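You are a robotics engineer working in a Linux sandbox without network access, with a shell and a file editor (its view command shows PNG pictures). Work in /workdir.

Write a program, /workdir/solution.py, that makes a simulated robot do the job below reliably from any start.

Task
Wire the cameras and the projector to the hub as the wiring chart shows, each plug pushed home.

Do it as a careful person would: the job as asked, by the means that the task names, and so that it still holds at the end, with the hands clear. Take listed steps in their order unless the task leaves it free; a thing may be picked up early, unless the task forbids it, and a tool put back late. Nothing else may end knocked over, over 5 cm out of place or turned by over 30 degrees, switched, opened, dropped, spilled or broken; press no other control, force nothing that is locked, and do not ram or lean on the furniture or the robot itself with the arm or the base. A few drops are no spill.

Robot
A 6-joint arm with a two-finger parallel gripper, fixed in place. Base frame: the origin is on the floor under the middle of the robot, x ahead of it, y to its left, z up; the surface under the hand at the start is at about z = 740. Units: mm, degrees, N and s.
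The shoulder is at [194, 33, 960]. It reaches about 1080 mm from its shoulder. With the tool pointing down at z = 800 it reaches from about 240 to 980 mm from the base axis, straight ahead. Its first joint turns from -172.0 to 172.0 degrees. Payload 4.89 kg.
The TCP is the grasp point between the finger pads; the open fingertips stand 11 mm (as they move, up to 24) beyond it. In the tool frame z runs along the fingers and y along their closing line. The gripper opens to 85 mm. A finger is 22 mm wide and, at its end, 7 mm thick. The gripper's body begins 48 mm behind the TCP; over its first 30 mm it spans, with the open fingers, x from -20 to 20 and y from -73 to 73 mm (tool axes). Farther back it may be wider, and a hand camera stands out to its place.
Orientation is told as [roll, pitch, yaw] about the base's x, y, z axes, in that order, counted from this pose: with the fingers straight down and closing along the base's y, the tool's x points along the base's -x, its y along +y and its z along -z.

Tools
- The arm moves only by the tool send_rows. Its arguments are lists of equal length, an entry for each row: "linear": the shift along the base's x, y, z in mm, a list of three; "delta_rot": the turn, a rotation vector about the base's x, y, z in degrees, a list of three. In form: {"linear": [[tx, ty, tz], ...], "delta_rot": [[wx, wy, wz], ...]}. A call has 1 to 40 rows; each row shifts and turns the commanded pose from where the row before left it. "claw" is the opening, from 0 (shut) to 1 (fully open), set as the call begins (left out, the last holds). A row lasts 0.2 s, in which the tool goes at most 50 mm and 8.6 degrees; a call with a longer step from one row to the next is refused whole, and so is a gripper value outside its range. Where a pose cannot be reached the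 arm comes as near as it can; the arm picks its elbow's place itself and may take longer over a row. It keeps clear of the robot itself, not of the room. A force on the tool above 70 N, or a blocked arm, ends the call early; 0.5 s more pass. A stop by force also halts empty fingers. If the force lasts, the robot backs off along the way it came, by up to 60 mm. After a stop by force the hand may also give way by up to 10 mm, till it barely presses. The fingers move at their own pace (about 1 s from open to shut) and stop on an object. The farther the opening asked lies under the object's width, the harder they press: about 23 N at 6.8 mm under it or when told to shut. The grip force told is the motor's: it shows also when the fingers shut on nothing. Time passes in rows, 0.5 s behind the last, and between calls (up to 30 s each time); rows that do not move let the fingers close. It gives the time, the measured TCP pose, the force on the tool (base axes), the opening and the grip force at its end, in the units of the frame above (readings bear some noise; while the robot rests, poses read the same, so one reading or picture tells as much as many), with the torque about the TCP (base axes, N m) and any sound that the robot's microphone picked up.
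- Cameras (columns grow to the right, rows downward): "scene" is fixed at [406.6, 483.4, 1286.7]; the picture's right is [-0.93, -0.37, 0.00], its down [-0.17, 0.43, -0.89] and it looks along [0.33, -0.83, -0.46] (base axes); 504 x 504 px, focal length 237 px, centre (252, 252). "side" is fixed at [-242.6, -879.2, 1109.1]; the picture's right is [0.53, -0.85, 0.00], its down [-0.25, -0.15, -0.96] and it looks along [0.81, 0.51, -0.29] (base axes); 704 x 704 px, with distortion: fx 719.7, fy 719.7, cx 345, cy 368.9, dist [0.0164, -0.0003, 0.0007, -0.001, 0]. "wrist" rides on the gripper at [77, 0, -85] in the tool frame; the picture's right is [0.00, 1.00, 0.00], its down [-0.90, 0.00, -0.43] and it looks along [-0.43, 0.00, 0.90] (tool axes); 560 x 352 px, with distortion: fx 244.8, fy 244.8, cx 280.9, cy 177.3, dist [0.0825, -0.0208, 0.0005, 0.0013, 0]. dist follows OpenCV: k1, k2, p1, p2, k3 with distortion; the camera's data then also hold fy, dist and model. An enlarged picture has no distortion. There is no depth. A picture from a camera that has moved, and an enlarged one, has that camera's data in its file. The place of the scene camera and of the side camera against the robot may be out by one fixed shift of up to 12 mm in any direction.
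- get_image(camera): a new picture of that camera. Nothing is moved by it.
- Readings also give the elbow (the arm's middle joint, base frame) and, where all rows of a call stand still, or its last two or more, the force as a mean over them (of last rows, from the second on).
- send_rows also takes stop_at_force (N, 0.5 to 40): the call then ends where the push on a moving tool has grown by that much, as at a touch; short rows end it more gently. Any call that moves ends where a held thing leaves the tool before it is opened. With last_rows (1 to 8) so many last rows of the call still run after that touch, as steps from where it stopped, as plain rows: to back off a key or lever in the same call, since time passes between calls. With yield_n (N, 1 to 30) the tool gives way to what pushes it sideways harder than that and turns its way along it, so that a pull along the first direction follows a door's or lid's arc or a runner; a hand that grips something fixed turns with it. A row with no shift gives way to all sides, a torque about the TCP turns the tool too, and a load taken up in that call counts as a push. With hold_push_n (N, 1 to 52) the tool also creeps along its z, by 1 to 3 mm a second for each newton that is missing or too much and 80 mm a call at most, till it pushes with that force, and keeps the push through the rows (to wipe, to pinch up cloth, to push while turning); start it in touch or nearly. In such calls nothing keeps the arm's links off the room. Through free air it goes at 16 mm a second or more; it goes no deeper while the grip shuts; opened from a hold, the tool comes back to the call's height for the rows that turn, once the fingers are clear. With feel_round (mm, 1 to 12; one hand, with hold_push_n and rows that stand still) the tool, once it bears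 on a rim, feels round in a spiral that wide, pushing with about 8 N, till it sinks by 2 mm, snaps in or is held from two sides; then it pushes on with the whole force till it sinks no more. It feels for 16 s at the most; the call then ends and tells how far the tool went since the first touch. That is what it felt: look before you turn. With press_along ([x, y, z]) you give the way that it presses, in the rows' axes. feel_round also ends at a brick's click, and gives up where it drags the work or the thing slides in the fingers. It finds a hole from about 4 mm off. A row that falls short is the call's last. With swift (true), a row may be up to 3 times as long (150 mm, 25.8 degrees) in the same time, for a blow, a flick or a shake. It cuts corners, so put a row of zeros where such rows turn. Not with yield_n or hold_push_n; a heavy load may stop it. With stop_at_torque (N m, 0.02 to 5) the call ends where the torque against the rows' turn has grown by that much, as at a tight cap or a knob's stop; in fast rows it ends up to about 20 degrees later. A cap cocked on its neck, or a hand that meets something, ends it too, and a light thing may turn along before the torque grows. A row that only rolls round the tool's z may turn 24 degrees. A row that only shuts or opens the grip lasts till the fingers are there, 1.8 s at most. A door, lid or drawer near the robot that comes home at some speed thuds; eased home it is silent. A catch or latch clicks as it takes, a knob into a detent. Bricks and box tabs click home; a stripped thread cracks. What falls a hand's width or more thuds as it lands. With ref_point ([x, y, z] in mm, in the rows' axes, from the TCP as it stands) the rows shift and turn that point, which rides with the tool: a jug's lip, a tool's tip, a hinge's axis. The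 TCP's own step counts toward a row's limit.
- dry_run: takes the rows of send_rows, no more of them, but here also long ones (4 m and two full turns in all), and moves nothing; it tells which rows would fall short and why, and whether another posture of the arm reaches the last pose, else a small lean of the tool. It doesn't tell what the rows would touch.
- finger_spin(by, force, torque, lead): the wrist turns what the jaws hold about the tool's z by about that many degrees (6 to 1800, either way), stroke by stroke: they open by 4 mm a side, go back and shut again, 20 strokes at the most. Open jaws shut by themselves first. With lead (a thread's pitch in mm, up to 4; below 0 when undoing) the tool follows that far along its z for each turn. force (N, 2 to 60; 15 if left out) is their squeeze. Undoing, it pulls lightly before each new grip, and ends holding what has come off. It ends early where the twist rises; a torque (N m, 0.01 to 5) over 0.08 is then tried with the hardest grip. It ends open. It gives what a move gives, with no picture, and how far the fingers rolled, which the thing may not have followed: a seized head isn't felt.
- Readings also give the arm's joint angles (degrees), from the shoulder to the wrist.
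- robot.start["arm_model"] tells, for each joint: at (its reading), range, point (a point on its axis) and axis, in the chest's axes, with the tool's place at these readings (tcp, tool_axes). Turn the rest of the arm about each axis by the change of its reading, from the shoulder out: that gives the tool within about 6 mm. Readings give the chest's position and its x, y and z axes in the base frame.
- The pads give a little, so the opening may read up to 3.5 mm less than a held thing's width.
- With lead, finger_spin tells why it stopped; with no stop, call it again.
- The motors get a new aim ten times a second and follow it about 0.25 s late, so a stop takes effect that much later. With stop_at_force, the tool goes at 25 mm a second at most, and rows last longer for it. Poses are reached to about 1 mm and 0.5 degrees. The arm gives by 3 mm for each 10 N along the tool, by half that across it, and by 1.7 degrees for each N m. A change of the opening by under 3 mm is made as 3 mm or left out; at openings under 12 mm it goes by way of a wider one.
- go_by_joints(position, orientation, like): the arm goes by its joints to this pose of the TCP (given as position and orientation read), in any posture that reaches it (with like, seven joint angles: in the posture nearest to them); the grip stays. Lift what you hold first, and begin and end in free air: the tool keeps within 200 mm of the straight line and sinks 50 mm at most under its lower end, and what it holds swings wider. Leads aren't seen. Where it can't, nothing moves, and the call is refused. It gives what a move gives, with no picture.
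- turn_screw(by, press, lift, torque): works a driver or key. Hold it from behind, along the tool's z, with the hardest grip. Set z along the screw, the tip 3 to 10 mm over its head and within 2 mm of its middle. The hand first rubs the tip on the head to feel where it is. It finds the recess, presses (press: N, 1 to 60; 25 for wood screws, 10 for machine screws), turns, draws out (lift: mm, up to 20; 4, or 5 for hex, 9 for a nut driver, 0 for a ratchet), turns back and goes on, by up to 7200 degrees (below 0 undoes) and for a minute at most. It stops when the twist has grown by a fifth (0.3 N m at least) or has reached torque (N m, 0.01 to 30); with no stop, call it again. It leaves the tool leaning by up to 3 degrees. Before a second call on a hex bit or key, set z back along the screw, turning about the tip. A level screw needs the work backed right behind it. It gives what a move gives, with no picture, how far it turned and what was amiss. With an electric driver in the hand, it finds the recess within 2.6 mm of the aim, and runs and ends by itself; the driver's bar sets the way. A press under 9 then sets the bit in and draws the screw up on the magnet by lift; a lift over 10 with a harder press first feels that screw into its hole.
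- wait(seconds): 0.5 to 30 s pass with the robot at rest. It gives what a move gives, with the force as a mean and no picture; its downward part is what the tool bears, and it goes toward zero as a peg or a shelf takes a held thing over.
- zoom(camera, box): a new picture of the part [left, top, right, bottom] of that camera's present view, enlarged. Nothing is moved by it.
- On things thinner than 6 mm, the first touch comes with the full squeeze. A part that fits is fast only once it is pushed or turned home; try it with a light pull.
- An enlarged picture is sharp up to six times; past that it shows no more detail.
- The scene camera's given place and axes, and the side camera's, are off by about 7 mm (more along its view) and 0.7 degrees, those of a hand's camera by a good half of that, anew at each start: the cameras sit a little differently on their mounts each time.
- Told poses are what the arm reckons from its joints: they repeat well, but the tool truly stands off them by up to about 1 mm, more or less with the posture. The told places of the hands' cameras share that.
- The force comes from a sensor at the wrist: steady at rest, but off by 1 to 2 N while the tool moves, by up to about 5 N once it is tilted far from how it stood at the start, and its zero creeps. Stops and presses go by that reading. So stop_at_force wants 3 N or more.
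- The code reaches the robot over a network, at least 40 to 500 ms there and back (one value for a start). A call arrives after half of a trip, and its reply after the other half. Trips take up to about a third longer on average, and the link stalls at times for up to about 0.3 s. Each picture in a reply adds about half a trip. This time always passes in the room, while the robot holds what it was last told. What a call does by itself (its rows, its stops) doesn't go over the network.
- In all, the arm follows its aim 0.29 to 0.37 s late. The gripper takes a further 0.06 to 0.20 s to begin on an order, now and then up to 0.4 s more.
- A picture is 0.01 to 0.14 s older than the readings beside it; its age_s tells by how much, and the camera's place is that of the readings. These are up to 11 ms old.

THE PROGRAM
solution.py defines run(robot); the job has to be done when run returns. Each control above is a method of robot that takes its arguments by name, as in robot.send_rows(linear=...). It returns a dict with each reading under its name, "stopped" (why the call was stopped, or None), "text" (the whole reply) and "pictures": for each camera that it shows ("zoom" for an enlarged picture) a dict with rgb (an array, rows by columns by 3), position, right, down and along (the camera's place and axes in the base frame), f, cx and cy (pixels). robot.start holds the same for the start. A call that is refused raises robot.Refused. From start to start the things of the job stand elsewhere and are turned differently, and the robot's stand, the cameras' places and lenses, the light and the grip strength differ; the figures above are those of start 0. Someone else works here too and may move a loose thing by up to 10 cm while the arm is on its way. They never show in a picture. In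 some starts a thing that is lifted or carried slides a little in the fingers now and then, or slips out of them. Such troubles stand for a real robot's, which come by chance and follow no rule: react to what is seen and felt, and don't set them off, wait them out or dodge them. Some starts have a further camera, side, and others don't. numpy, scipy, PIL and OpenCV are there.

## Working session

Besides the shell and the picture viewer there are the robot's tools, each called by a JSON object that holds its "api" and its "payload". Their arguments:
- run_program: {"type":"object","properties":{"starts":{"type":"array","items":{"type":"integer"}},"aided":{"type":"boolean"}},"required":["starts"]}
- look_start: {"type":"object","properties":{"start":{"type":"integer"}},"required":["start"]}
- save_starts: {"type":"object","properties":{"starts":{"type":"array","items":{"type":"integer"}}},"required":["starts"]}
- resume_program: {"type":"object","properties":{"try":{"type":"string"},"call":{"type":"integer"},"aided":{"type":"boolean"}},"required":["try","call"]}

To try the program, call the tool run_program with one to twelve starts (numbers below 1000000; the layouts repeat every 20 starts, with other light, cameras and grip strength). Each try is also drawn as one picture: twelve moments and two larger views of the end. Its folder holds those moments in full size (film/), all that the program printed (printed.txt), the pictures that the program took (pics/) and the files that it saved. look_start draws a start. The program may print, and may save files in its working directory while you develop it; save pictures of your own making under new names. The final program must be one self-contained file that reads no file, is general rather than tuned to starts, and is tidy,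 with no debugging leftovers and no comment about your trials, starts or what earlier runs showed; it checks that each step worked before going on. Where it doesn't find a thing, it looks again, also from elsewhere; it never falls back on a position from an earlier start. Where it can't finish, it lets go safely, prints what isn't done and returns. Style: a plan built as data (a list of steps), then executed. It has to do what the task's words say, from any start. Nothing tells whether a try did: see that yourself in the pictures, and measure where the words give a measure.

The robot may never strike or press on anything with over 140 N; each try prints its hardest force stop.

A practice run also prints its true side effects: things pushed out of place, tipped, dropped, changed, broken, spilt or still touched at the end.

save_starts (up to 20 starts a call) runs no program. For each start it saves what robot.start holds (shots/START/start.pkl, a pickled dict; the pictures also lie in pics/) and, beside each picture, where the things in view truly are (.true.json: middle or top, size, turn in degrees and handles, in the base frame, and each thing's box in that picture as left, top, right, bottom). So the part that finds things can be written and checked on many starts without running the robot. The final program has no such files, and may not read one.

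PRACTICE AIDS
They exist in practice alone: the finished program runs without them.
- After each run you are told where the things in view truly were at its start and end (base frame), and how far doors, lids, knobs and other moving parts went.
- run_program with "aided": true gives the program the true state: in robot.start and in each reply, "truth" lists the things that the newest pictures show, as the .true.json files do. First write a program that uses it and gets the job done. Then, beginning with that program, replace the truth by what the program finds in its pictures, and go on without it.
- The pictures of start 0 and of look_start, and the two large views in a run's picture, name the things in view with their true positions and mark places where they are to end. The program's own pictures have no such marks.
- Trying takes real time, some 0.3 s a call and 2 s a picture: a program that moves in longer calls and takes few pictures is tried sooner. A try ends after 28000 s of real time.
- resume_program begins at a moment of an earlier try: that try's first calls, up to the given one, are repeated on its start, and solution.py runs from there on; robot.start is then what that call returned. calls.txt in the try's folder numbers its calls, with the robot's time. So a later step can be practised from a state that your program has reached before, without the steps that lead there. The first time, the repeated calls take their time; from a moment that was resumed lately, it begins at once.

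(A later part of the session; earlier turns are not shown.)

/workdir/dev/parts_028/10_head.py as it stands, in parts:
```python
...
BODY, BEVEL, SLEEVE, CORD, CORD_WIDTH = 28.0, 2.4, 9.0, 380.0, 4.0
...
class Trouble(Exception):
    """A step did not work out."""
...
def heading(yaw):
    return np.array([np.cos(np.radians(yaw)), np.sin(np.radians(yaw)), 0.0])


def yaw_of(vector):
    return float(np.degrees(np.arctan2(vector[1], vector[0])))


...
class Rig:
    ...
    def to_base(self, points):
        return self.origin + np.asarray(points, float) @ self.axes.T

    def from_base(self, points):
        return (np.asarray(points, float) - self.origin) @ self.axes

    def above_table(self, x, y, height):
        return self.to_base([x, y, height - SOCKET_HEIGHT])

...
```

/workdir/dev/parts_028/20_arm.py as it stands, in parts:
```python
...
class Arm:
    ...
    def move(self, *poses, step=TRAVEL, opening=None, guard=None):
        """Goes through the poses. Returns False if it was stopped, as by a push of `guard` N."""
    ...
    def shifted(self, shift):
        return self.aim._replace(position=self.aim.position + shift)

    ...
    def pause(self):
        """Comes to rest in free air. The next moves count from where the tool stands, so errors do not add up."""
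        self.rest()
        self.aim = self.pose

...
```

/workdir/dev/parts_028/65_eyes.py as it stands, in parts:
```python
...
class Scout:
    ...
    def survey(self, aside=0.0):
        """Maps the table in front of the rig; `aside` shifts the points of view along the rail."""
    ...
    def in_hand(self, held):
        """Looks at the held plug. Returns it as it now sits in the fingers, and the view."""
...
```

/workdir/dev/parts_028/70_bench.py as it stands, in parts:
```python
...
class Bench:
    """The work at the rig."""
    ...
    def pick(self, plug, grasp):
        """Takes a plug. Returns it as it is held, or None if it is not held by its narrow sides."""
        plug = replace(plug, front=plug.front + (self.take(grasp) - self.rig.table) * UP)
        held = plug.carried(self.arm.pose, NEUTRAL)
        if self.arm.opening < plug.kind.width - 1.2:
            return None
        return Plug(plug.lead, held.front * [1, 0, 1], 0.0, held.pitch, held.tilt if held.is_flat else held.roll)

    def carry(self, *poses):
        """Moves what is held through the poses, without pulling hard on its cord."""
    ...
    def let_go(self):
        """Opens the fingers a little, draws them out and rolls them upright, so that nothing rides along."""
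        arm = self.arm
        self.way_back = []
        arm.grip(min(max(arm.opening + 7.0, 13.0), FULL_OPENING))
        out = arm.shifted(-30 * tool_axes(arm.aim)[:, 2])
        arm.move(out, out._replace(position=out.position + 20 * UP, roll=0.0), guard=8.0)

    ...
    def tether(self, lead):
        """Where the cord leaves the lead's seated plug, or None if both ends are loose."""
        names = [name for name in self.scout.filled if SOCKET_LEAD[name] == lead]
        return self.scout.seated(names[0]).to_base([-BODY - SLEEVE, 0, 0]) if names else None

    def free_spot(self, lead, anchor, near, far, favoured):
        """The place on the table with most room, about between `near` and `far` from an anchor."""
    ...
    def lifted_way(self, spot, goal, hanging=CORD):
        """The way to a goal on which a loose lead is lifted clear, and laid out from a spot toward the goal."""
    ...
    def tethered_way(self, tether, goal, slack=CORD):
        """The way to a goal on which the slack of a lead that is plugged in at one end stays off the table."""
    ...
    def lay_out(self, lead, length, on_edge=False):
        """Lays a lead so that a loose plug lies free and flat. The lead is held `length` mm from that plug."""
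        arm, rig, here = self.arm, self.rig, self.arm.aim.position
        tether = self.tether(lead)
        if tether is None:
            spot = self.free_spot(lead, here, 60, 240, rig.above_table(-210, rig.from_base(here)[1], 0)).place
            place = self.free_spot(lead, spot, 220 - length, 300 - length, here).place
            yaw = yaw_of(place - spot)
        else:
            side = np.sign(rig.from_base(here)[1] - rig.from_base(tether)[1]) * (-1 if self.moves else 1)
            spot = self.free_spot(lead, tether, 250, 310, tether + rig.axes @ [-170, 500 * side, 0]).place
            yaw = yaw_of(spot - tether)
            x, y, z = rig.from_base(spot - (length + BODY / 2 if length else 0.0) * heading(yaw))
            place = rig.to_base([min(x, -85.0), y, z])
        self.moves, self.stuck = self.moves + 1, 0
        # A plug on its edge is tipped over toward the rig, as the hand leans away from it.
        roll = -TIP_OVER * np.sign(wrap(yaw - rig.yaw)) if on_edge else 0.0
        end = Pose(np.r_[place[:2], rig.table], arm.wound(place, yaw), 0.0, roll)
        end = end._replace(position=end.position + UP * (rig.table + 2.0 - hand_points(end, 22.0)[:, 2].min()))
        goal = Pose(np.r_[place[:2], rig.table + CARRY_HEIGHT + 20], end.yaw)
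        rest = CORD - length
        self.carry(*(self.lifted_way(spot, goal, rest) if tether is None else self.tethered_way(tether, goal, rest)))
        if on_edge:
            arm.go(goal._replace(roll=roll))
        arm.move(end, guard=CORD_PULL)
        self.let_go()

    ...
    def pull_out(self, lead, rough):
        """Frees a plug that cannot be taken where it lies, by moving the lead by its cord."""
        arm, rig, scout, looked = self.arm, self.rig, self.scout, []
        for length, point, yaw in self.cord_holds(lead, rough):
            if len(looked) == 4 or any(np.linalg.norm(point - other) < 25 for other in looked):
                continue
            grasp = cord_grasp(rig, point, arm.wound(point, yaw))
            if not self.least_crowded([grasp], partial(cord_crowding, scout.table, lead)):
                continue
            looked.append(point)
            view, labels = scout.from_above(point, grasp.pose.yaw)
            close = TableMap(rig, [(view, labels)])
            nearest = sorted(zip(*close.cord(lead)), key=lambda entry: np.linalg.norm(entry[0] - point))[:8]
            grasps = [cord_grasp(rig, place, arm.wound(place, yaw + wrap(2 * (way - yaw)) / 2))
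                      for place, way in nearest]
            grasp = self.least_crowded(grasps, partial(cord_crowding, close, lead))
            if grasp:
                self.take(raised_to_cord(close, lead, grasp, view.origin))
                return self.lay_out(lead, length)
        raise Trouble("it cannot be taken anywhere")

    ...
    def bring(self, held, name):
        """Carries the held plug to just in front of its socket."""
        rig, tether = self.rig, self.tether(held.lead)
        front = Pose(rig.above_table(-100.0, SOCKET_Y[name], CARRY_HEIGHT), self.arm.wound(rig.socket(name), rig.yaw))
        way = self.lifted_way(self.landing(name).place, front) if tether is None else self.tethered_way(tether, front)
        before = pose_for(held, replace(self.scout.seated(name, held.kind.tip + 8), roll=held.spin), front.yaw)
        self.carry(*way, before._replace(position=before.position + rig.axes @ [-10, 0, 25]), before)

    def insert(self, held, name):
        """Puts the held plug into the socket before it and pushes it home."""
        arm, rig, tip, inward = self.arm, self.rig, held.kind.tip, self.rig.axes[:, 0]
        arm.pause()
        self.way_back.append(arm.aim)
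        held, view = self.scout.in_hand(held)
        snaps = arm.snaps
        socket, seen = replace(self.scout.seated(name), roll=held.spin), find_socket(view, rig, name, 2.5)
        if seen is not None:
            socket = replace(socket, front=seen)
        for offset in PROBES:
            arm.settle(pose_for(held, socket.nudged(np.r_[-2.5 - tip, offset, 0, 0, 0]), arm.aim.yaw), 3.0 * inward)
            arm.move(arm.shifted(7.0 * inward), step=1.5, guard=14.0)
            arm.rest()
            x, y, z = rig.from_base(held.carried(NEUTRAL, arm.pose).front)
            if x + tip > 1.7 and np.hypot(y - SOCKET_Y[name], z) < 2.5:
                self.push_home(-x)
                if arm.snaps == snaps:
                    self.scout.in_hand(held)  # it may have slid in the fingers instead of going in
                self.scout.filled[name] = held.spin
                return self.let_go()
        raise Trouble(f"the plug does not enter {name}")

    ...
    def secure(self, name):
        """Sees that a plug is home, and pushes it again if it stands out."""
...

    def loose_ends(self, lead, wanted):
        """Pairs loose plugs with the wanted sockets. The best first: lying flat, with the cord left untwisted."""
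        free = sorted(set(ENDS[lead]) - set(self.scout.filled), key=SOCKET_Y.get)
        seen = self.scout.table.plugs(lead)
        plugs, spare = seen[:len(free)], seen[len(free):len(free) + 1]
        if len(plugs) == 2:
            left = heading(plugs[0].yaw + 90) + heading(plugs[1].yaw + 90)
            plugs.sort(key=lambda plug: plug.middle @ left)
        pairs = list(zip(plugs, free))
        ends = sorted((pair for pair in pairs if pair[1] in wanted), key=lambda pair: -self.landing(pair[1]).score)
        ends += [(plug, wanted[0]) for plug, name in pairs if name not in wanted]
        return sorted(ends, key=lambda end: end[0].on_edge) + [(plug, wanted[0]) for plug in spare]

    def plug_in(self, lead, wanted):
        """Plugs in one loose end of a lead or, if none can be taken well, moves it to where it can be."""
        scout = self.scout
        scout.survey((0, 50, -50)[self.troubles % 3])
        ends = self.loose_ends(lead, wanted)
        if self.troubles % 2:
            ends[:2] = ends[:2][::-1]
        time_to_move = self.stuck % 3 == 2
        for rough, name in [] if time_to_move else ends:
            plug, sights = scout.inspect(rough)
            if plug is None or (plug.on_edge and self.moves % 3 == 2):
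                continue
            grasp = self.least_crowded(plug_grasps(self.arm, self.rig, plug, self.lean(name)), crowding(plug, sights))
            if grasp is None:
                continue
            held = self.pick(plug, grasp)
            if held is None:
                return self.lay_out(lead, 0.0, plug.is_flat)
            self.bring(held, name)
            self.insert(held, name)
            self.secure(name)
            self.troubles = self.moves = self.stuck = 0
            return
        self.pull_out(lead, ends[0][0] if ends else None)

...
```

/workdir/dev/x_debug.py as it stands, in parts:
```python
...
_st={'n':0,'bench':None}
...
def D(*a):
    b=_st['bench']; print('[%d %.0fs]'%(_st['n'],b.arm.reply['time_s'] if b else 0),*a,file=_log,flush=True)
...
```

View /workdir/pics/m.png

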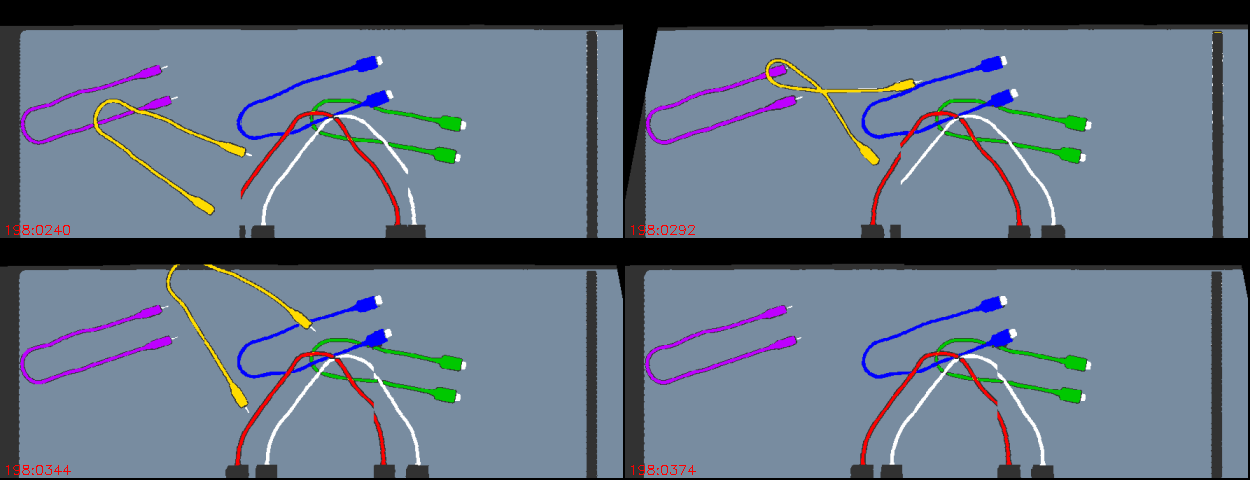

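View /workdir/pics/a.png

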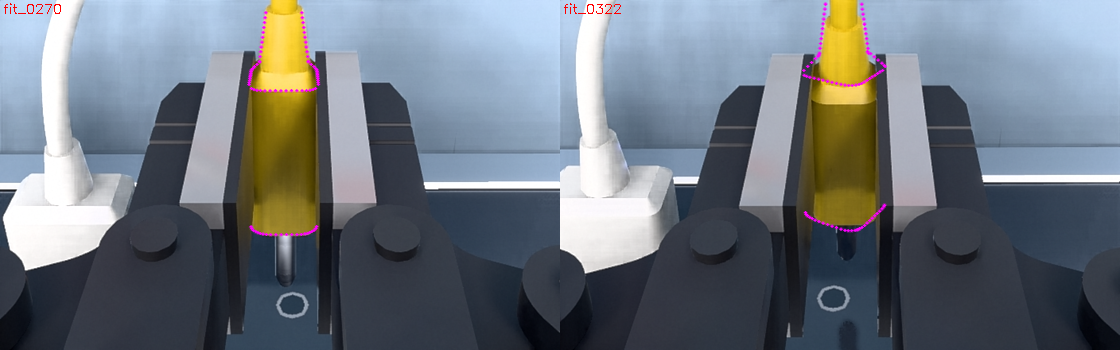

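```bash
cd /workdir && python3 - <<'E'
import re,glob,collections,numpy as np
rows=collections.defaultdict(list)
for f in sorted(glob.glob('runs/02[478]_*/log.txt')):
    run=f.split('/')[1]; pick=None; cnt=collections.Counter(); out=[]
    L=open(f).read().split('\n')
    for i,l in enumerate(L):
        m=re.search(r'\] pick (\w+)\(\[(.*?), (.*?), (.*?)\] y\S+ p(\S+) r(\S+)\)',l)
        if m: pick=(m[1],float(m[2]),float(m[4]),float(m[5]),float(m[6]))
        m=re.search(r'\] in_hand (\w+)\(\[(.*?), (.*?), (.*?)\] y\S+ p(\S+) r(\S+)\)',l)
        if m and pick:
            d=float(m[5])-pick[3]; rows[pick[0],cnt[pick[0]]].append(round(d)); cnt[pick[0]]+=1; out.append('%s%+.0f/%+.1f'%(pick[0][0],d,float(m[2])-pick[1])); pick=None
        if 'in_hand TROUBLE' in l: out.append('%s!!'%pick[0][0])
    print(run[4:],' '.join(out))
E
```

```text
start103 r-3/+1.8 r-1/+0.9 w-2/-0.4 w-2/+0.8 y-2/-0.2 p-1/+0.7 p-2/+1.0 g-1/+0.1 g-1/+1.1 y-1/+0.1 b-4/-0.1 b+2/+1.1
start109 r-3/-0.5 r-1/-0.2 w-2/-0.1 w-2/-0.5 y-5/+0.0 p-1/-0.6 p-4/-0.8 g-0/-1.2 g-6/-0.7 y-1/-0.2 b-2/-0.5 b-4/-0.7
start127 r-1/+0.2 r-1/-0.1 w-2/+0.1 w-2/-0.4 y-4/+0.2 p-1/+0.5 p-2/+0.4 g-2/+0.9 g-2/+0.7 y-2/+0.4 b-2/+0.6 b+2/+0.3
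start80 r-1/-0.7 r-1/-0.6 w-2/-0.3 w-2/-0.2 y-1/+0.7 p-1/-0.2 p-2/-0.2 g-1/-0.6 g-2/-0.1 y-3/-0.4 b-2/+0.1 b-2/-0.3
start82 r-3/-1.1 r-1/+0.3 w-2/-0.8 w-2/-0.2 y-2/-0.3 p-6/-0.2 p-1/+0.4 g-2/-0.4 g-5/+0.6 y-2/-0.6 b-4/-1.2 b-2/-0.3
start84 r-1/+0.5 r-2/-0.5 w-2/+0.4 w-2/-0.2 y-1/-0.2 p-2/+0.0 p-2/-0.2 g-2/-0.1 g+1/-0.9 y-2/-0.4 b-2/-0.1 b-2/+0.2
start85 r-1/+0.3 r-1/+0.1 w-2/+0.5 w-2/+0.5 y-1/+0.7 p-1/+0.4 p-1/+0.7 g-1/+0.2 g-1/+0.9 y-1/+0.2 b-2/+0.6 b-2/+0.8
start91 r-4/+0.8 r-2/+0.8 w-1/-0.1 w-2/+0.7 y-3/+0.8 p-1/+0.7 p-2/+0.5 g-5/+0.4 g-2/+1.1 y-2/+0.8 b-2/-0.5 b-2/+0.1
start94 r-1/-0.4 r-1/+0.6 w-2/+0.2 w-2/+0.2 y-1/+0.3 p-1/-0.2 p-2/+0.0 g-1/+0.0 g-2/+0.5 y-2/+0.3 b-1/+0.3 b-2/+0.2
start95 r-1/+0.5 r-3/+0.6 w+1/+1.4 w-2/+0.7 y-2/+1.7 p-6/+1.7 p-2/+0.2 g-2/+1.1 g-4/-0.9 y-2/+0.8 b-2/+0.6 b-4/-0.4
start97 r-5/+1.5 r-1/-0.6 w-2/+0.6 w-2/+1.3 y-1/+1.1 p-1/-0.0 p-1/-0.2 g-1/+0.6 g-1/-0.9 y-1/+1.2 b-1/+0.4 b-1/+0.5
start99 r-1/-0.8 r-1/-0.6 w-5/-0.9 w-2/-0.7 y-2/-1.1 p-1/-0.7 p-1/-0.6 g-3/-0.8 g-2/-1.8 y-2/-0.7 b-2/-0.4 b-2/-0.6
start140 r-2/-0.3 r-2/-0.6 w-2/-0.7 w-2/-0.9 y-2/-0.5 p-2/-0.5 p-2/+0.9 g-2/-0.9 g-2/+0.3 y-2/-0.2 b-2/-0.5 b-2/+0.4
start142 r-1/+0.0 r-0/-0.5 w-1/-0.4 w-2/-0.4 y-1/-0.4 p-1/+0.1 p-1/+0.1 g-1/+0.2 g-1/+0.3 y-1/+0.2 b-1/-0.1 b-3/-0.1
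start143 r-1/-0.4 r-1/-1.1 w-2/-0.7 w-2/-0.8 y-1/-0.8 p-2/-0.9 p-2/-0.7 g-2/-0.8 g-2/-0.5 y-2/-1.2 b-2/-0.8 b-2/-0.8
start147 r-1/+0.2 r-1/-0.7 w-4/-0.1 w-5/-0.2 y-4/+0.3 p-1/+0.3 p-1/-0.2 g-2/+0.4 g-1/+0.1 y-2/-0.2 b-4/+0.4 b-2/+0.2
start149 r-1/+0.3 r-1/-0.5 w-2/+0.2 w-2/+0.6 y-2/-0.1 p-1/+0.1 p-2/-0.6 g-1/+0.5 g-2/-0.3 y-1/+0.4 b-5/-0.8 b-1/+0.5
start156 r-2/+1.0 r-1/+1.1 w-2/+0.6 w-2/+0.9 y-1/+0.2 p-2/+0.6 p-2/-0.0 g-2/+0.8 g-2/+0.7 y-2/+0.7 b-2/+0.9 b-4/+0.6
start159 r-1/-0.2 r-1/-0.8 w-2/-0.1 w-1/-0.8 y-1/-0.6 p-1/-0.2 p-1/-0.5 g-1/-0.2 g-3/-1.4 y-1/-0.2 b-2/+0.0 b-2/+0.1
start162 r-1/+0.7 r-1/+1.2 w-2/+0.9 w-2/+0.6 y-2/-0.2 p-2/+0.4 p-2/+1.3 g-2/+0.4 g-2/+1.2 y-1/+0.3 b-2/-0.2 b-2/+0.5
start163 r-1/+0.8 r-1/+0.2 w-2/+0.9 w+4/-3.5 w!! y-1/+0.6 p-1/+0.8 p-2/+0.6 g-1/+0.6 g-1/+0.7 y-1/+0.2 b-2/+0.0 b-1/+0.7 w!! w-2/+0.7
start167 r-9/+2.4 r-2/+0.7 w-5/+0.1 w-2/+1.4 y!! y-2/+1.0 p-4/+0.0 p+0/+0.6 g-5/+0.2 g-2/+0.6 y-2/+0.7 b-2/-0.1 b-2/+0.4
start169 r-1/+0.4 r-2/-0.1 w-2/+0.8 w-2/+0.4 y-2/+0.5 p-2/-0.1 p-2/+0.1 g-2/+0.2 g-2/-0.3 y-2/+0.3 b-2/-0.9 b-6/+0.8
start179 r-1/+0.3 r-2/+0.0 w-2/+1.0 w-3/+1.0 y-5/+1.2 p-4/+0.8 p-1/+0.9 g-2/+1.1 g-2/+0.8 y-1/+0.7 b-2/+0.8 b-2/+0.5
start180 r-1/+0.0 r-1/-0.2 w-2/-0.5 w-2/-0.3 y-1/+0.2 p-1/-0.6 p-1/-0.6 g-1/-0.6 g-2/-0.5 y-1/-0.6 b-2/-0.3 b-2/-1.1
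start182 r-1/+0.6 r-2/-0.0 w-4/-0.1 w-2/+0.7 y-7/+0.2 p-2/+0.4 p-2/-0.3 g-2/+0.5 g-5/-1.0 y-1/+0.5 b-2/+0.8 b+1/-1.8
start183 r-1/-0.4 r-1/-0.5 w-2/-0.5 w-2/-0.5 y-2/-0.6 p-1/-1.8 p-2/-0.2 g-2/-0.3 g-1/+0.1 b-2/-0.6 b+0/-0.4 y-1/-0.9
start187 r-4/+0.4 r-1/+0.9 w-4/+0.8 w-2/+0.9 y-6/+1.5 p-1/+0.8 p-1/+1.3 g-1/+0.6 g-2/-0.2 y-2/+0.9 b-2/+0.2 b-2/+0.9
start189 r-4/+0.7 r-1/+0.0 w-2/-0.4 w-2/+0.2 y-1/-0.2 p-1/-0.3 p-4/-0.1 g-5/-0.3 g-1/+0.4 y-1/+0.1 b-2/+0.4 b-2/+0.0
start196 r-1/+0.0 r-1/-0.6 w-2/+0.3 w-5/+0.1 y-2/+0.4 p-2/+0.5 p-5/-1.9 g-6/+0.0 g-2/-0.7 y-1/+0.4 b-2/-0.0 b-2/-1.3
start198 r+0/-0.3 r-2/-0.1 w-5/-0.5 w-2/-0.3 y!! y!! p-1/-0.9 p-4/+0.6 g-4/-0.5 g-1/+0.5 b-5/-1.0 b-2/-0.5
start199 r-1/+0.8 r-1/-0.1 w-2/+0.9 w-2/+0.4 y-2/+0.9 p-2/+1.2 p-2/+0.9 g-2/+1.2 g-1/+0.7 y-2/+1.1 b-2/+0.5 b-2/+1.2
start203 r-2/+1.1 r-2/+0.8 w-2/+0.3 w-3/+1.0 y-1/-0.2 p-2/+0.2 p-2/+0.3 g-2/-0.0 g-2/+0.8 b-2/-0.5 b-2/+0.8 y-2/+0.2
start207 r-3/-0.0 r-1/+0.1 w-2/-0.3 w-2/-0.1 y-3/+0.6 p-1/-0.0 p-1/+0.4 g-4/-0.3 g-1/-0.1 y-1/-0.1 b-2/-0.1 b-2/+0.0
start219 r-1/+0.7 r-2/+0.0 w-2/+0.2 w-2/+0.5 y-2/-0.3 p-2/+0.0 p-2/+0.4 g-2/+1.1 g-0/+0.6 y-2/+0.3 b-2/-0.9 b-2/+0.2
start223 r-1/-0.1 r-1/-0.0 w+1/-0.1 w-2/+0.1 y-6/+1.4 p-6/-0.3 p-1/+0.3 g-2/+0.0 g-2/+0.6 b-2/+0.6 b-6/+0.1 y-2/+0.3
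```

```bash
cd /workdir && python3 - <<'E'
def sub(f,a,b):
    s=open(f).read(); assert s.count(a)==1,(f,a,s.count(a)); open(f,'w').write(s.replace(a,b))
B='dev/parts/70_bench.py'
sub(B,'''        if tether is None:
            spot = self.free_spot(lead, here, 60, 240, rig.above_table(-210, rig.from_base(here)[1], 0)).place
            place = self.free_spot(lead, spot, 220 - length, 300 - length, here).place
            yaw = yaw_of(place - spot)
        else:
            side = np.sign(rig.from_base(here)[1] - rig.from_base(tether)[1]) * (-1 if self.moves else 1)
            spot = self.free_spot(lead, tether, 250, 310, tether + rig.axes @ [-170, 500 * side, 0]).place
            yaw = yaw_of(spot - tether)
            x, y, z = rig.from_base(spot - (length + BODY / 2 if length else 0.0) * heading(yaw))
            place = rig.to_base([min(x, -85.0), y, z])
''','''        if tether is None:
            favoured = rig.above_table(-180, rig.from_base(here)[1], 0)
            other_end = self.free_spot(lead, here, 60, 240, favoured).place
            spot = self.free_spot(lead, other_end, 220, 300, favoured).place
        else:
            side = np.sign(rig.from_base(here)[1] - rig.from_base(tether)[1]) * (-1 if self.moves else 1)
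            other_end = tether
            spot = self.free_spot(lead, tether, 250, 310, tether + rig.axes @ [-170, 500 * side, 0]).place
        yaw = yaw_of(spot - other_end)
        x, y, z = rig.from_base(spot - (length + BODY / 2 if length else 0.0) * heading(yaw))
        place = rig.to_base([min(x, -85.0), y, z])
''')
sub(B,'''        rest = CORD - length
        self.carry(*(self.lifted_way(spot, goal, rest) if tether is None else self.tethered_way(tether, goal, rest)))
''','''        way = self.lifted_way if tether is None else self.tethered_way
        self.carry(*way(other_end, goal, CORD - length))
''')
sub(B,'''        arm.pause()
        self.way_back.append(arm.aim)
        held, view = self.scout.in_hand(held)
''','''        held, view = self.scout.in_hand(held)
''')
sub(B,'''    def loose_ends(self, lead, wanted):
''','''    def seat(self, held, name):
        """Takes the held plug to its socket and plugs it in. If it does not go in, it is laid out afresh."""
        arm = self.arm
        self.bring(held, name)
        arm.pause()
        before, self.way_back = arm.aim, []
        try:
            self.insert(held, name)
        except Trouble as trouble:
            print(f"Trouble: {trouble}")
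            if arm.opening > 1.0:
                arm.move(before, guard=15.0)
                self.carry(arm.shifted(self.rig.axes @ [-50, 0, 20]))
                return self.lay_out(held.lead, 0.0)
            self.let_go()
        self.secure(name)
        self.troubles = self.moves = self.stuck = 0

    def loose_ends(self, lead, wanted):
''')
sub(B,'''            if held is None:
                return self.lay_out(lead, 0.0, plug.is_flat)
            self.bring(held, name)
            self.insert(held, name)
            self.secure(name)
            self.troubles = self.moves = self.stuck = 0
            return
''','''            return self.seat(held, name) if held else self.lay_out(lead, 0.0, plug.is_flat)
''')
E
dev/build.sh; grep -h 'RELOC' runs/02[0148]_*/log.txt runs/027*/log.txt | cut -c1-140 | sed 's/np.float64//' | head -60; cat dev/x_resume.py dev/x_t6.py dev/case.txt
```

```text
[703 1256s] lay_out RELOCATED ('blue', (35.34482752982679)) at [-203.0, 306.0, 76.0]
[640 1279s] lay_out RELOCATED ('blue', (35.016768810074595)) at [-236.0, 277.0, 76.0]
[591 1088s] lay_out RELOCATED ('blue', (34.33333952626961)) at [-222.0, 280.0, 76.0]
[526 1040s] lay_out RELOCATED ('yellow', (163.1545418295029)) at [-85.0, 278.0, 76.0]
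[470 879s] lay_out RELOCATED ('green', (32.3079052791898)) at [-150.0, 73.0, 76.0]
[505 941s] lay_out RELOCATED ('green', (94.32745585560535)) at [-129.0, 28.0, 78.0]
[580 1139s] lay_out RELOCATED ('blue', (33.22776964249019)) at [-232.0, 297.0, 76.0]
[89 153s] lay_out RELOCATED ('red', (32.213121784262725)) at [-213.0, 326.0, 76.0]
[640 1238s] lay_out RELOCATED ('blue', (89.67427433164512)) at [-190.0, 382.0, 76.0]
[675 1333s] lay_out RELOCATED ('blue', 0.0, True) at [-241.0, 240.0, 38.0]
[710 1425s] lay_out RELOCATED ('blue', 0.0, True) at [-238.0, 61.0, 58.0]
[742 1518s] lay_out RELOCATED ('blue', 0.0, True) at [-266.0, 303.0, 58.0]
[575 1122s] lay_out RELOCATED ('blue', (35.2950503160903)) at [-220.0, 286.0, 76.0]
[660 1298s] lay_out RELOCATED ('blue', (32.133325560163975)) at [-120.0, 440.0, 76.0]
[590 1105s] lay_out RELOCATED ('blue', (32.703706543297706)) at [-224.0, 275.0, 76.0]
[680 1282s] lay_out RELOCATED ('blue', 0.0, True) at [-267.0, 268.0, 58.0]
[718 1343s] lay_out RELOCATED ('blue', (73.42364607702045)) at [-179.0, 293.0, 76.0]
[86 151s] lay_out RELOCATED ('red', (32.21312178426281)) at [-213.0, 326.0, 76.0]
[599 1211s] lay_out RELOCATED ('blue', (78.42061995130359)) at [-194.0, 125.0, 76.0]
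[686 1385s] lay_out RELOCATED ('blue', (37.01120274416924)) at [-201.0, 264.0, 76.0]
[724 1455s] lay_out RELOCATED ('blue', (66.83649318148025)) at [-182.0, 287.0, 76.0]
[762 1524s] lay_out RELOCATED ('blue', (117.37540228076908)) at [-149.0, 326.0, 78.0]
[800 1591s] lay_out RELOCATED ('blue', (34.25097681149034)) at [-205.0, 286.0, 76.0]
[838 1655s] lay_out RELOCATED ('blue', (66.32619220214)) at [-182.0, 286.0, 76.0]
[876 1724s] lay_out RELOCATED ('blue', (118.63593460159744)) at [-150.0, 327.0, 78.0]
[914 1791s] lay_out RELOCATED ('blue', (31.740214549259726)) at [-204.0, 259.0, 76.0]
[952 1859s] lay_out RELOCATED ('blue', (66.71275143354798)) at [-182.0, 287.0, 76.0]
[990 1924s] lay_out RELOCATED ('blue', (117.4120113002076)) at [-123.0, 381.0, 76.0]
[1025 1984s] lay_out RELOCATED ('blue', (31.43737424292913)) at [-204.0, 259.0, 76.0]
[1120 2114s] lay_out RELOCATED ('blue', (31.999999999999943)) at [-204.0, 260.0, 76.0]
[1158 2182s] lay_out RELOCATED ('blue', (67.92922337648608)) at [-182.0, 288.0, 76.0]
[1196 2251s] lay_out RELOCATED ('blue', (121.3588331598125)) at [-147.0, 329.0, 78.0]
[1234 2318s] lay_out RELOCATED ('blue', (39.93837079934383)) at [-199.0, 266.0, 76.0]
[1272 2386s] lay_out RELOCATED ('blue', (67.59873831682879)) at [-181.0, 287.0, 76.0]
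[1310 2455s] lay_out RELOCATED ('blue', (116.55967760739219)) at [-150.0, 325.0, 78.0]
[1348 2524s] lay_out RELOCATED ('blue', (33.225884930281666)) at [-203.0, 261.0, 76.0]
[1386 2593s] lay_out RELOCATED ('blue', (66.73730664851081)) at [-182.0, 287.0, 76.0]
[1424 2658s] lay_out RELOCATED ('blue', (122.23334392200329)) at [-147.0, 330.0, 78.0]
[1462 2727s] lay_out RELOCATED ('blue', (36.74585472763234)) at [-202.0, 264.0, 76.0]
[1557 2862s] lay_out RELOCATED ('blue', (32.39707528719953)) at [-204.0, 260.0, 76.0]
[1595 2933s] lay_out RELOCATED ('blue', (72.59850223079368)) at [-178.0, 291.0, 76.0]
[1633 3002s] lay_out RELOCATED ('blue', (122.47777633682924)) at [-146.0, 330.0, 78.0]
[1671 3070s] lay_out RELOCATED ('blue', (33.60083444903566)) at [-204.0, 299.0, 76.0]
[1709 3135s] lay_out RELOCATED ('blue', (67.11966211868926)) at [-182.0, 287.0, 76.0]
[1747 3199s] lay_out RELOCATED ('blue', (117.88132795661238)) at [-149.0, 326.0, 78.0]
[1785 3266s] lay_out RELOCATED ('blue', (33.330446614376854)) at [-204.0, 307.0, 76.0]
[1820 3329s] lay_out RELOCATED ('blue', (67.83417301625576)) at [-175.0, 283.0, 76.0]
[1858 3400s] lay_out RELOCATED ('blue', (119.04945791088619)) at [-149.0, 328.0, 78.0]
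[1896 3468s] lay_out RELOCATED ('blue', (34.91527080414818)) at [-204.0, 295.0, 76.0]
[1991 3598s] lay_out RELOCATED ('blue', (35.07277244671264)) at [-198.0, 345.0, 76.0]
[573 1170s] lay_out RELOCATED ('blue', (34.36081412951522)) at [-238.0, 273.0, 76.0]
[646 1080s] lay_out RELOCATED ('blue', (35.33783343092409)) at [-237.0, 276.0, 76.0]
[748 1259s] lay_out RELOCATED ('blue', (32.72580388441524)) at [-123.0, 439.0, 76.0]
[999 1633s] lay_out RELOCATED ('blue', (74.2806716753547)) at [-110.0, 399.0, 78.0]
[1042 1710s] lay_out RELOCATED ('blue', (116.49831796645243)) at [-96.0, 359.0, 77.0]
[1084 1784s] lay_out RELOCATED ('blue', 0.0, True) at [-261.0, 52.0, 68.0]
[1188 1906s] lay_out RELOCATED ('blue', (39.34383475358059)) at [-195.0, 78.0, 76.0]
[520 1064s] lay_out RELOCATED ('yellow', (103.76661876580629)) at [-156.0, 50.0, 76.0]
[555 1132s] lay_out RELOCATED ('yellow', (71.75669329436036)) at [-179.0, 31.0, 76.0]
[532 1021s] lay_out RELOCATED ('yellow', (107.85068277242465)) at [-98.0, 330.0, 76.0]
def resumed(robot, start, run_dir, filled):
    class R:
        def __init__(s): s.start=pickle.load(open('/workdir/shots/%d/start.pkl'%start,'rb')); s.Refused=robot.Refused
        def __getattr__(s,k): return getattr(robot,k)
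    b=Bench(R()); b.arm.rest(); b.arm.aim=b.arm.pose._replace(pitch=round(b.arm.pose.pitch),roll=0.0)
    d=pickle.load(open('/workdir/runs/%s/rig.pkl'%run_dir,'rb'))
    b.rig=Rig(d['origin'],d['yaw']); b.arm.mount=d['mount']; b.scout=Scout(b.arm,b.rig)
    b.scout.filled={n:0.0 for n in filled}
    return b
import os
def run(robot):
    start,run_dir,missing=eval(open('/workdir/dev/case.txt').read())
    b=resumed(robot,start,run_dir,[n for n in SOCKET_Y if n not in missing])
    b.attempt(b.connect,*missing)
    b.check(missing); print(b.unconfirmed)
    b.withdraw()
(103,'024_start103',['HUB DATA A'])
```

```bash
cd /workdir && sed -i 's/raise Trouble("it cannot be taken anywhere")/raise Trouble(f"the {lead} lead cannot be taken anywhere")/' dev/parts/70_bench.py && cat > dev/x_fail.py <<'E'


# ======== forced failures (not part of the final file)
_failed=set(); _pulled=set()
_ins=Bench.insert
def _ins2(b,held,name):
    if name not in _failed and (len(_failed)+int(b.rig.origin[0]))%3!=0:
        _failed.add(name); D('FORCED',name); raise Trouble('forced')
    _failed.add(name)
    return _ins(b,held,name)
Bench.insert=_ins2
_pl3=Bench.plug_in
def _pl4(b,lead,w):
    if lead not in _pulled and b.tether(lead) is None and (len(_pulled)+int(b.rig.origin[1]))%2==0:
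        _pulled.add(lead); _st['lead']=lead; b.scout.survey(); ends=b.loose_ends(lead,w)
        b.troubles=1+len(_pulled)//2%2
        D('FORCED pull',lead,b.troubles)
        try: return b.pull_out(lead,ends[0][0] if ends and len(_pulled)<5 else None)
        finally: b.troubles=b.moves=0
    _pulled.add(lead)
    return _pl3(b,lead,w)
Bench.plug_in=_pl4
E
dev/build.sh dev/x_debug.py dev/x_fail.py
```

```text
(no output)
```

{"api": "run_program", "payload": {"starts": [198,183,187,199,181,185]}}

```text
start 198: the program ran to its end; ended at 2552 s after 1202 calls; force stops 0; side effects: none; picture: runs/029_start198/film.png
truly, at the start (base frame, mm): blue lead middle [484.0, -528.0, 744.0]; blue plug middle [511.0, -412.0, 745.0], turned -22.0 degrees; blue plug middle [554.0, -436.0, 748.0], turned -25.0 degrees; yellow lead middle [399.0, -808.0, 743.0]; yellow plug middle [442.0, -697.0, 746.0], turned -31.0 degrees; yellow plug middle [481.0, -720.0, 745.0], turned -31.0 degrees; white lead middle [595.0, -306.0, 743.0]; white plug middle [697.0, -250.0, 746.0], turned -73.0 degrees; white plug middle [711.0, -294.0, 746.0], turned -73.0 degrees; red lead middle [461.0, -656.0, 744.0]; red plug middle [485.0, -542.0, 746.0], turned -24.0 degrees; red plug middle [530.0, -560.0, 746.0], turned -24.0 degrees; green lead middle [571.0, -468.0, 743.0]; green plug middle [652.0, -385.0, 745.0], turned -55.0 degrees; green plug middle [679.0, -423.0, 745.0], turned -56.0 degrees; purple lead middle [264.0, -749.0, 743.0]
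truly, at the end (base frame, mm): blue lead middle [664.0, -466.0, 762.0]; blue plug middle [823.0, -428.0, 785.0], turned -135.0 degrees; blue plug middle [629.0, -622.0, 785.0], turned -135.0 degrees; yellow lead middle [639.0, -491.0, 773.0]; yellow plug middle [604.0, -650.0, 785.0], turned -135.0 degrees; yellow plug middle [797.0, -456.0, 785.0], turned 45.0 degrees; white lead middle [595.0, -539.0, 761.0]; white plug middle [575.0, -675.0, 785.0], turned 45.0 degrees; white plug middle [729.0, -521.0, 784.0], turned -135.0 degrees; red lead middle [558.0, -556.0, 758.0]; red plug middle [698.0, -553.0, 785.0], turned 45.0 degrees; red plug middle [548.0, -702.0, 785.0], turned -136.0 degrees; green lead middle [400.0, -699.0, 761.0]; green plug middle [521.0, -729.0, 785.0], turned -135.0 degrees; green plug middle [426.0, -824.0, 785.0], turned -135.0 degrees; purple lead middle [369.0, -730.0, 761.0]
Trouble: forced
Trouble: forced
Trouble: forced
Trouble: the white lead cannot be taken anywhere
Trouble: forced
Trouble: forced
Trouble: forced
Trouble: the fingers shut to 6.0 mm instead of 4 mm
Trouble: forced
Trouble: forced
Done: all twelve plugs are home.

start 183: the program ran to its end; ended at 2822 s after 1149 calls; force stops 0; side effects: none; picture: runs/029_start183/film.png
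truly, at the start (base frame, mm): blue lead middle [597.0, -453.0, 744.0]; blue plug middle [666.0, -363.0, 746.0], turned -53.0 degrees; blue plug middle [702.0, -394.0, 745.0], turned -49.0 degrees; yellow lead middle [335.0, -675.0, 744.0]; yellow plug middle [450.0, -625.0, 745.0], turned -76.0 degrees; yellow plug middle [450.0, -675.0, 745.0], turned -75.0 degrees; white lead middle [757.0, -295.0, 744.0]; white plug middle [796.0, -186.0, 746.0], turned -33.0 degrees; white plug middle [837.0, -208.0, 746.0], turned -33.0 degrees; red lead middle [457.0, -553.0, 743.0]; red plug middle [529.0, -460.0, 746.0], turned -49.0 degrees; red plug middle [559.0, -495.0, 746.0], turned -49.0 degrees; green lead middle [669.0, -352.0, 743.0]; green plug middle [718.0, -246.0, 745.0], turned -37.0 degrees; green plug middle [757.0, -275.0, 745.0], turned -35.0 degrees; purple lead middle [246.0, -716.0, 743.0]
truly, at the end (base frame, mm): blue lead middle [672.0, -394.0, 772.0]; blue plug middle [823.0, -357.0, 785.0], turned 45.0 degrees; blue plug middle [629.0, -551.0, 785.0], turned 45.0 degrees; yellow lead middle [652.0, -441.0, 773.0]; yellow plug middle [797.0, -386.0, 785.0], turned -126.0 degrees; yellow plug middle [604.0, -579.0, 785.0], turned -135.0 degrees; white lead middle [586.0, -473.0, 767.0]; white plug middle [575.0, -605.0, 785.0], turned -135.0 degrees; white plug middle [729.0, -450.0, 785.0], turned -135.0 degrees; red lead middle [557.0, -485.0, 761.0]; red plug middle [548.0, -631.0, 785.0], turned 45.0 degrees; red plug middle [698.0, -482.0, 785.0], turned 45.0 degrees; green lead middle [410.0, -623.0, 776.0]; green plug middle [521.0, -658.0, 785.0], turned 45.0 degrees; green plug middle [426.0, -753.0, 785.0], turned 45.0 degrees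; purple lead middle [369.0, -658.0, 760.0]
Trouble: forced
Trouble: forced
Trouble: the plug has slid in the fingers
Trouble: forced
Trouble: forced
Trouble: forced
Trouble: forced
Trouble: forced
Trouble: forced
Done: all twelve plugs are home.

start 187: the program ran to its end; ended at 4192 s after 2089 calls; force stops 0; side effects: rw blue a on the floor; rw blue b on the floor; picture: runs/029_start187/film.png
truly, at the start (base frame, mm): blue lead middle [297.0, -555.0, 744.0]; blue plug middle [386.0, -482.0, 745.0], turned -63.0 degrees; blue plug middle [407.0, -523.0, 745.0], turned -63.0 degrees; yellow lead middle [196.0, -782.0, 744.0]; yellow plug middle [296.0, -720.0, 745.0], turned 126.0 degrees; yellow plug middle [305.0, -753.0, 746.0], turned 99.0 degrees; white lead middle [473.0, -424.0, 743.0]; white plug middle [538.0, -327.0, 746.0], turned -45.0 degrees; white plug middle [571.0, -360.0, 746.0], turned -45.0 degrees; red lead middle [252.0, -654.0, 743.0]; red plug middle [332.0, -563.0, 746.0], turned -52.0 degrees; red plug middle [353.0, -605.0, 746.0], turned -50.0 degrees; green lead middle [647.0, -503.0, 743.0]; green plug middle [678.0, -399.0, 745.0], turned -14.0 degrees; green plug middle [722.0, -410.0, 745.0], turned -14.0 degrees; purple lead middle [118.0, -697.0, 745.0]
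truly, at the end (base frame, mm): blue lead middle [36.0, -627.0, 21.0]; blue plug middle [78.0, -717.0, 9.0], turned -126.0 degrees; blue plug middle [105.0, -679.0, 5.0], turned -118.0 degrees; yellow lead middle [530.0, -528.0, 768.0]; yellow plug middle [498.0, -685.0, 785.0], turned 44.0 degrees; yellow plug middle [691.0, -492.0, 785.0], turned 45.0 degrees; white lead middle [482.0, -566.0, 769.0]; white plug middle [623.0, -557.0, 785.0], turned 46.0 degrees; white plug middle [469.0, -711.0, 785.0], turned 45.0 degrees; red lead middle [452.0, -592.0, 762.0]; red plug middle [592.0, -588.0, 785.0], turned -127.0 degrees; red plug middle [442.0, -738.0, 785.0], turned -137.0 degrees; green lead middle [304.0, -726.0, 762.0]; green plug middle [415.0, -765.0, 785.0], turned -135.0 degrees; green plug middle [320.0, -859.0, 785.0], turned -135.0 degrees; purple lead middle [287.0, -771.0, 761.0]
 taken anywhere
Trouble: the blue lead cannot be taken anywhere
Trouble: the blue lead cannot be taken anywhere
Trouble: the blue lead could not be plugged in
Trouble: there is no plug in CAMERA A DATA
Trouble: the blue lead cannot be taken anywhere
Trouble: the blue lead cannot be taken anywhere
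Trouble: the blue lead cannot be taken anywhere
Trouble: the blue lead cannot be taken anywhere
Trouble: the blue lead cannot be taken anywhere
Trouble: the blue lead cannot be taken anywhere
Trouble: the blue lead cannot be taken anywhere
Trouble: the blue lead cannot be taken anywhere
Trouble: the blue lead cannot be taken anywhere
Trouble: the blue lead cannot be taken anywhere
Trouble: the blue lead could not be plugged in
Trouble: there is no plug in HUB DATA A
Trouble: the blue lead cannot be taken anywhere
Trouble: the blue lead cannot be taken anywhere
Trouble: the blue lead cannot be taken anywhere
Trouble: the blue lead cannot be taken anywhere
Trouble: the blue lead cannot be taken anywhere
Trouble: the blue lead cannot be taken anywhere
Trouble: the blue lead cannot be taken anywhere
Trouble: the blue lead cannot be taken anywhere
Trouble: the blue lead cannot be taken anywhere
Trouble: the blue lead cannot be taken anywhere
Trouble: the blue lead could not be plugged in
Trouble: there is no plug in CAMERA A DATA
Trouble: the blue lead cannot be taken anywhere
Trouble: the blue lead cannot be taken anywhere
Trouble: the blue lead cannot be taken anywhere
Trouble: the blue lead cannot be taken anywhere
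Trouble: the blue lead cannot be taken anywhere
Trouble: the blue lead cannot be taken anywhere
Trouble: the blue lead cannot be taken anywhere
Trouble: the blue lead cannot be taken anywhere
Trouble: the blue lead cannot be taken anywhere
Trouble: the blue lead cannot be taken anywhere
Trouble: the blue lead could not be plugged in
Trouble: there is no plug in HUB DATA A
Trouble: the blue lead cannot be taken anywhere
Trouble: the blue lead cannot be taken anywhere
Trouble: the blue lead cannot be taken anywhere
Trouble: the blue lead cannot be taken anywhere
Trouble: the blue lead cannot be taken anywhere
Trouble: the blue lead cannot be taken anywhere
Trouble: the blue lead cannot be taken anywhere
Trouble: the blue lead cannot be taken anywhere
Trouble: the blue lead cannot be taken anywhere
Trouble: the blue lead cannot be taken anywhere
Trouble: the blue lead could not be plugged in
Not done: no plug was seen to be home in CAMERA A DATA, HUB DATA A

start 199: the program ran to its end; ended at 5949 s after 2786 calls; force stops 0; side effects: none; picture: runs/029_start199/film.png
truly, at the start (base frame, mm): blue lead middle [196.0, -413.0, 743.0]; blue plug middle [298.0, -355.0, 745.0], turned -72.0 degrees; blue plug middle [312.0, -399.0, 745.0], turned -72.0 degrees; yellow lead middle [155.0, -709.0, 743.0]; yellow plug middle [183.0, -593.0, 745.0], turned -25.0 degrees; yellow plug middle [225.0, -612.0, 746.0], turned -25.0 degrees; white lead middle [406.0, -367.0, 743.0]; white plug middle [471.0, -270.0, 746.0], turned -45.0 degrees; white plug middle [503.0, -303.0, 746.0], turned -45.0 degrees; red lead middle [252.0, -547.0, 743.0]; red plug middle [340.0, -509.0, 746.0], turned -76.0 degrees; red plug middle [351.0, -553.0, 746.0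], turned -76.0 degrees; green lead middle [610.0, -348.0, 795.0]; green plug middle [665.0, -279.0, 745.0], turned -54.0 degrees; green plug middle [693.0, -316.0, 745.0], turned -54.0 degrees; purple lead middle [34.0, -623.0, 743.0]
truly, at the end (base frame, mm): blue lead middle [479.0, -413.0, 785.0]; blue plug middle [416.0, -551.0, 785.0], turned 45.0 degrees; blue plug middle [610.0, -357.0, 785.0], turned 45.0 degrees; yellow lead middle [425.0, -419.0, 772.0]; yellow plug middle [585.0, -386.0, 785.0], turned -135.0 degrees; yellow plug middle [391.0, -579.0, 785.0], turned 45.0 degrees; white lead middle [377.0, -454.0, 764.0]; white plug middle [363.0, -604.0, 785.0], turned 43.0 degrees; white plug middle [516.0, -451.0, 785.0], turned 47.0 degrees; red lead middle [369.0, -478.0, 766.0]; red plug middle [486.0, -482.0, 785.0], turned -135.0 degrees; red plug middle [336.0, -631.0, 785.0], turned -137.0 degrees; green lead middle [237.0, -672.0, 784.0]; green plug middle [214.0, -753.0, 785.0], turned 45.0 degrees; green plug middle [309.0, -659.0, 785.0], turned 45.0 degrees; purple lead middle [247.0, -675.0, 765.0]
Trouble: forced
Trouble: forced
Trouble: something is in the fingers' way
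Trouble: the plug has slid in the fingers
Trouble: forced
Trouble: forced
Trouble: forced
Trouble: forced
Trouble: forced
Trouble: forced
Trouble: something is in the fingers' way
Trouble: the lead is caught, or the arm cannot get there
Trouble: there is no plug in CAMERA A DATA
Trouble: the blue lead cannot be taken anywhere
Trouble: the blue lead cannot be taken anywhere
Trouble: the lead is caught, or the arm cannot get there
Trouble: the fingers shut to 0.0 mm instead of 4 mm
Trouble: the lead is caught, or the arm cannot get there
Trouble: the lead is caught, or the arm cannot get there
Trouble: the blue lead could not be plugged in
Trouble: there is no plug in HUB DATA B
Trouble: there is no plug in CAMERA A DATA
Trouble: the blue lead cannot be taken anywhere
Trouble: the blue lead cannot be taken anywhere
Trouble: the blue lead cannot be taken anywhere
Trouble: the lead has slipped out of the fingers
Trouble: the lead has slipped out of the fingers
Trouble: there is no plug in HUB DATA A
Done: all twelve plugs are home.

start 181: the program ran to its end; ended at 2344 s after 1112 calls; force stops 0; side effects: none; picture: runs/029_start181/film.png
truly, at the start (base frame, mm): blue lead middle [275.0, -456.0, 743.0]; blue plug middle [356.0, -372.0, 745.0], turned -55.0 degrees; blue plug middle [382.0, -409.0, 745.0], turned -55.0 degrees; yellow lead middle [244.0, -728.0, 743.0]; yellow plug middle [319.0, -635.0, 745.0], turned -50.0 degrees; yellow plug middle [349.0, -670.0, 745.0], turned -50.0 degrees; white lead middle [433.0, -261.0, 743.0]; white plug middle [532.0, -199.0, 746.0], turned -69.0 degrees; white plug middle [549.0, -242.0, 746.0], turned -69.0 degrees; red lead middle [322.0, -582.0, 743.0]; red plug middle [354.0,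 -482.0, 746.0], turned -9.0 degrees; red plug middle [400.0, -489.0, 746.0], turned -9.0 degrees; green lead middle [465.0, -418.0, 743.0]; green plug middle [526.0, -317.0, 745.0], turned -46.0 degrees; green plug middle [558.0, -350.0, 745.0], turned -46.0 degrees; purple lead middle [56.0, -641.0, 743.0]
truly, at the end (base frame, mm): blue lead middle [486.0, -429.0, 768.0]; blue plug middle [645.0, -393.0, 785.0], turned -135.0 degrees; blue plug middle [452.0, -586.0, 785.0], turned -135.0 degrees; yellow lead middle [464.0, -453.0, 771.0]; yellow plug middle [427.0, -615.0, 785.0], turned 45.0 degrees; yellow plug middle [620.0, -421.0, 785.0], turned 45.0 degrees; white lead middle [406.0, -494.0, 761.0]; white plug middle [552.0, -486.0, 785.0], turned -134.0 degrees; white plug middle [398.0, -640.0, 785.0], turned -135.0 degrees; red lead middle [382.0, -523.0, 763.0]; red plug middle [521.0, -517.0, 785.0], turned -127.0 degrees; red plug middle [371.0, -667.0, 785.0], turned -135.0 degrees; green lead middle [217.0, -677.0, 761.0]; green plug middle [344.0, -694.0, 785.0], turned 45.0 degrees; green plug middle [249.0, -789.0, 785.0], turned -135.0 degrees; purple lead middle [192.0, -692.0, 762.0]
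Trouble: forced
Trouble: forced
Trouble: forced
Trouble: forced
Trouble: forced
Trouble: forced
Trouble: forced
Trouble: forced
Done: all twelve plugs are home.

start 185: the program ran to its end; ended at 3055 s after 1236 calls; force stops 0; side effects: none; picture: runs/029_start185/film.png
truly, at the start (base frame, mm): blue lead middle [439.0, -431.0, 743.0]; blue plug middle [482.0, -319.0, 745.0], turned -31.0 degrees; blue plug middle [518.0, -349.0, 745.0], turned -28.0 degrees; yellow lead middle [328.0, -754.0, 743.0]; yellow plug middle [337.0, -635.0, 745.0], turned -15.0 degrees; yellow plug middle [381.0, -647.0, 745.0], turned -15.0 degrees; white lead middle [604.0, -230.0, 743.0]; white plug middle [670.0, -133.0, 746.0], turned -46.0 degrees; white plug middle [702.0, -166.0, 746.0], turned -46.0 degrees; red lead middle [445.0, -538.0, 743.0]; red plug middle [525.0, -458.0, 746.0], turned -57.0 degrees; red plug middle [550.0, -481.0, 746.0], turned -53.0 degrees; green lead middle [754.0, -338.0, 743.0]; green plug middle [815.0, -243.0, 745.0], turned -37.0 degrees; green plug middle [852.0, -271.0, 745.0], turned -37.0 degrees; purple lead middle [212.0, -530.0, 742.0]
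truly, at the end (base frame, mm): blue lead middle [637.0, -367.0, 789.0]; blue plug middle [787.0, -322.0, 785.0], turned 45.0 degrees; blue plug middle [593.0, -515.0, 785.0], turned 45.0 degrees; yellow lead middle [601.0, -386.0, 765.0]; yellow plug middle [762.0, -350.0, 785.0], turned -135.0 degrees; yellow plug middle [568.0, -544.0, 785.0], turned -135.0 degrees; white lead middle [548.0, -451.0, 768.0]; white plug middle [694.0, -415.0, 785.0], turned -135.0 degrees; white plug middle [539.0, -569.0, 785.0], turned 44.0 degrees; red lead middle [518.0, -451.0, 760.0]; red plug middle [663.0, -446.0, 785.0], turned -135.0 degrees; red plug middle [513.0, -596.0, 785.0], turned -136.0 degrees; green lead middle [357.0, -600.0, 765.0]; green plug middle [391.0, -718.0, 785.0], turned 45.0 degrees; green plug middle [486.0, -623.0, 785.0], turned 45.0 degrees; purple lead middle [336.0, -621.0, 760.0]
Trouble: forced
Trouble: forced
Trouble: forced
Trouble: forced
Trouble: forced
Trouble: forced
Trouble: forced
Trouble: forced
Done: all twelve plugs are home.
```

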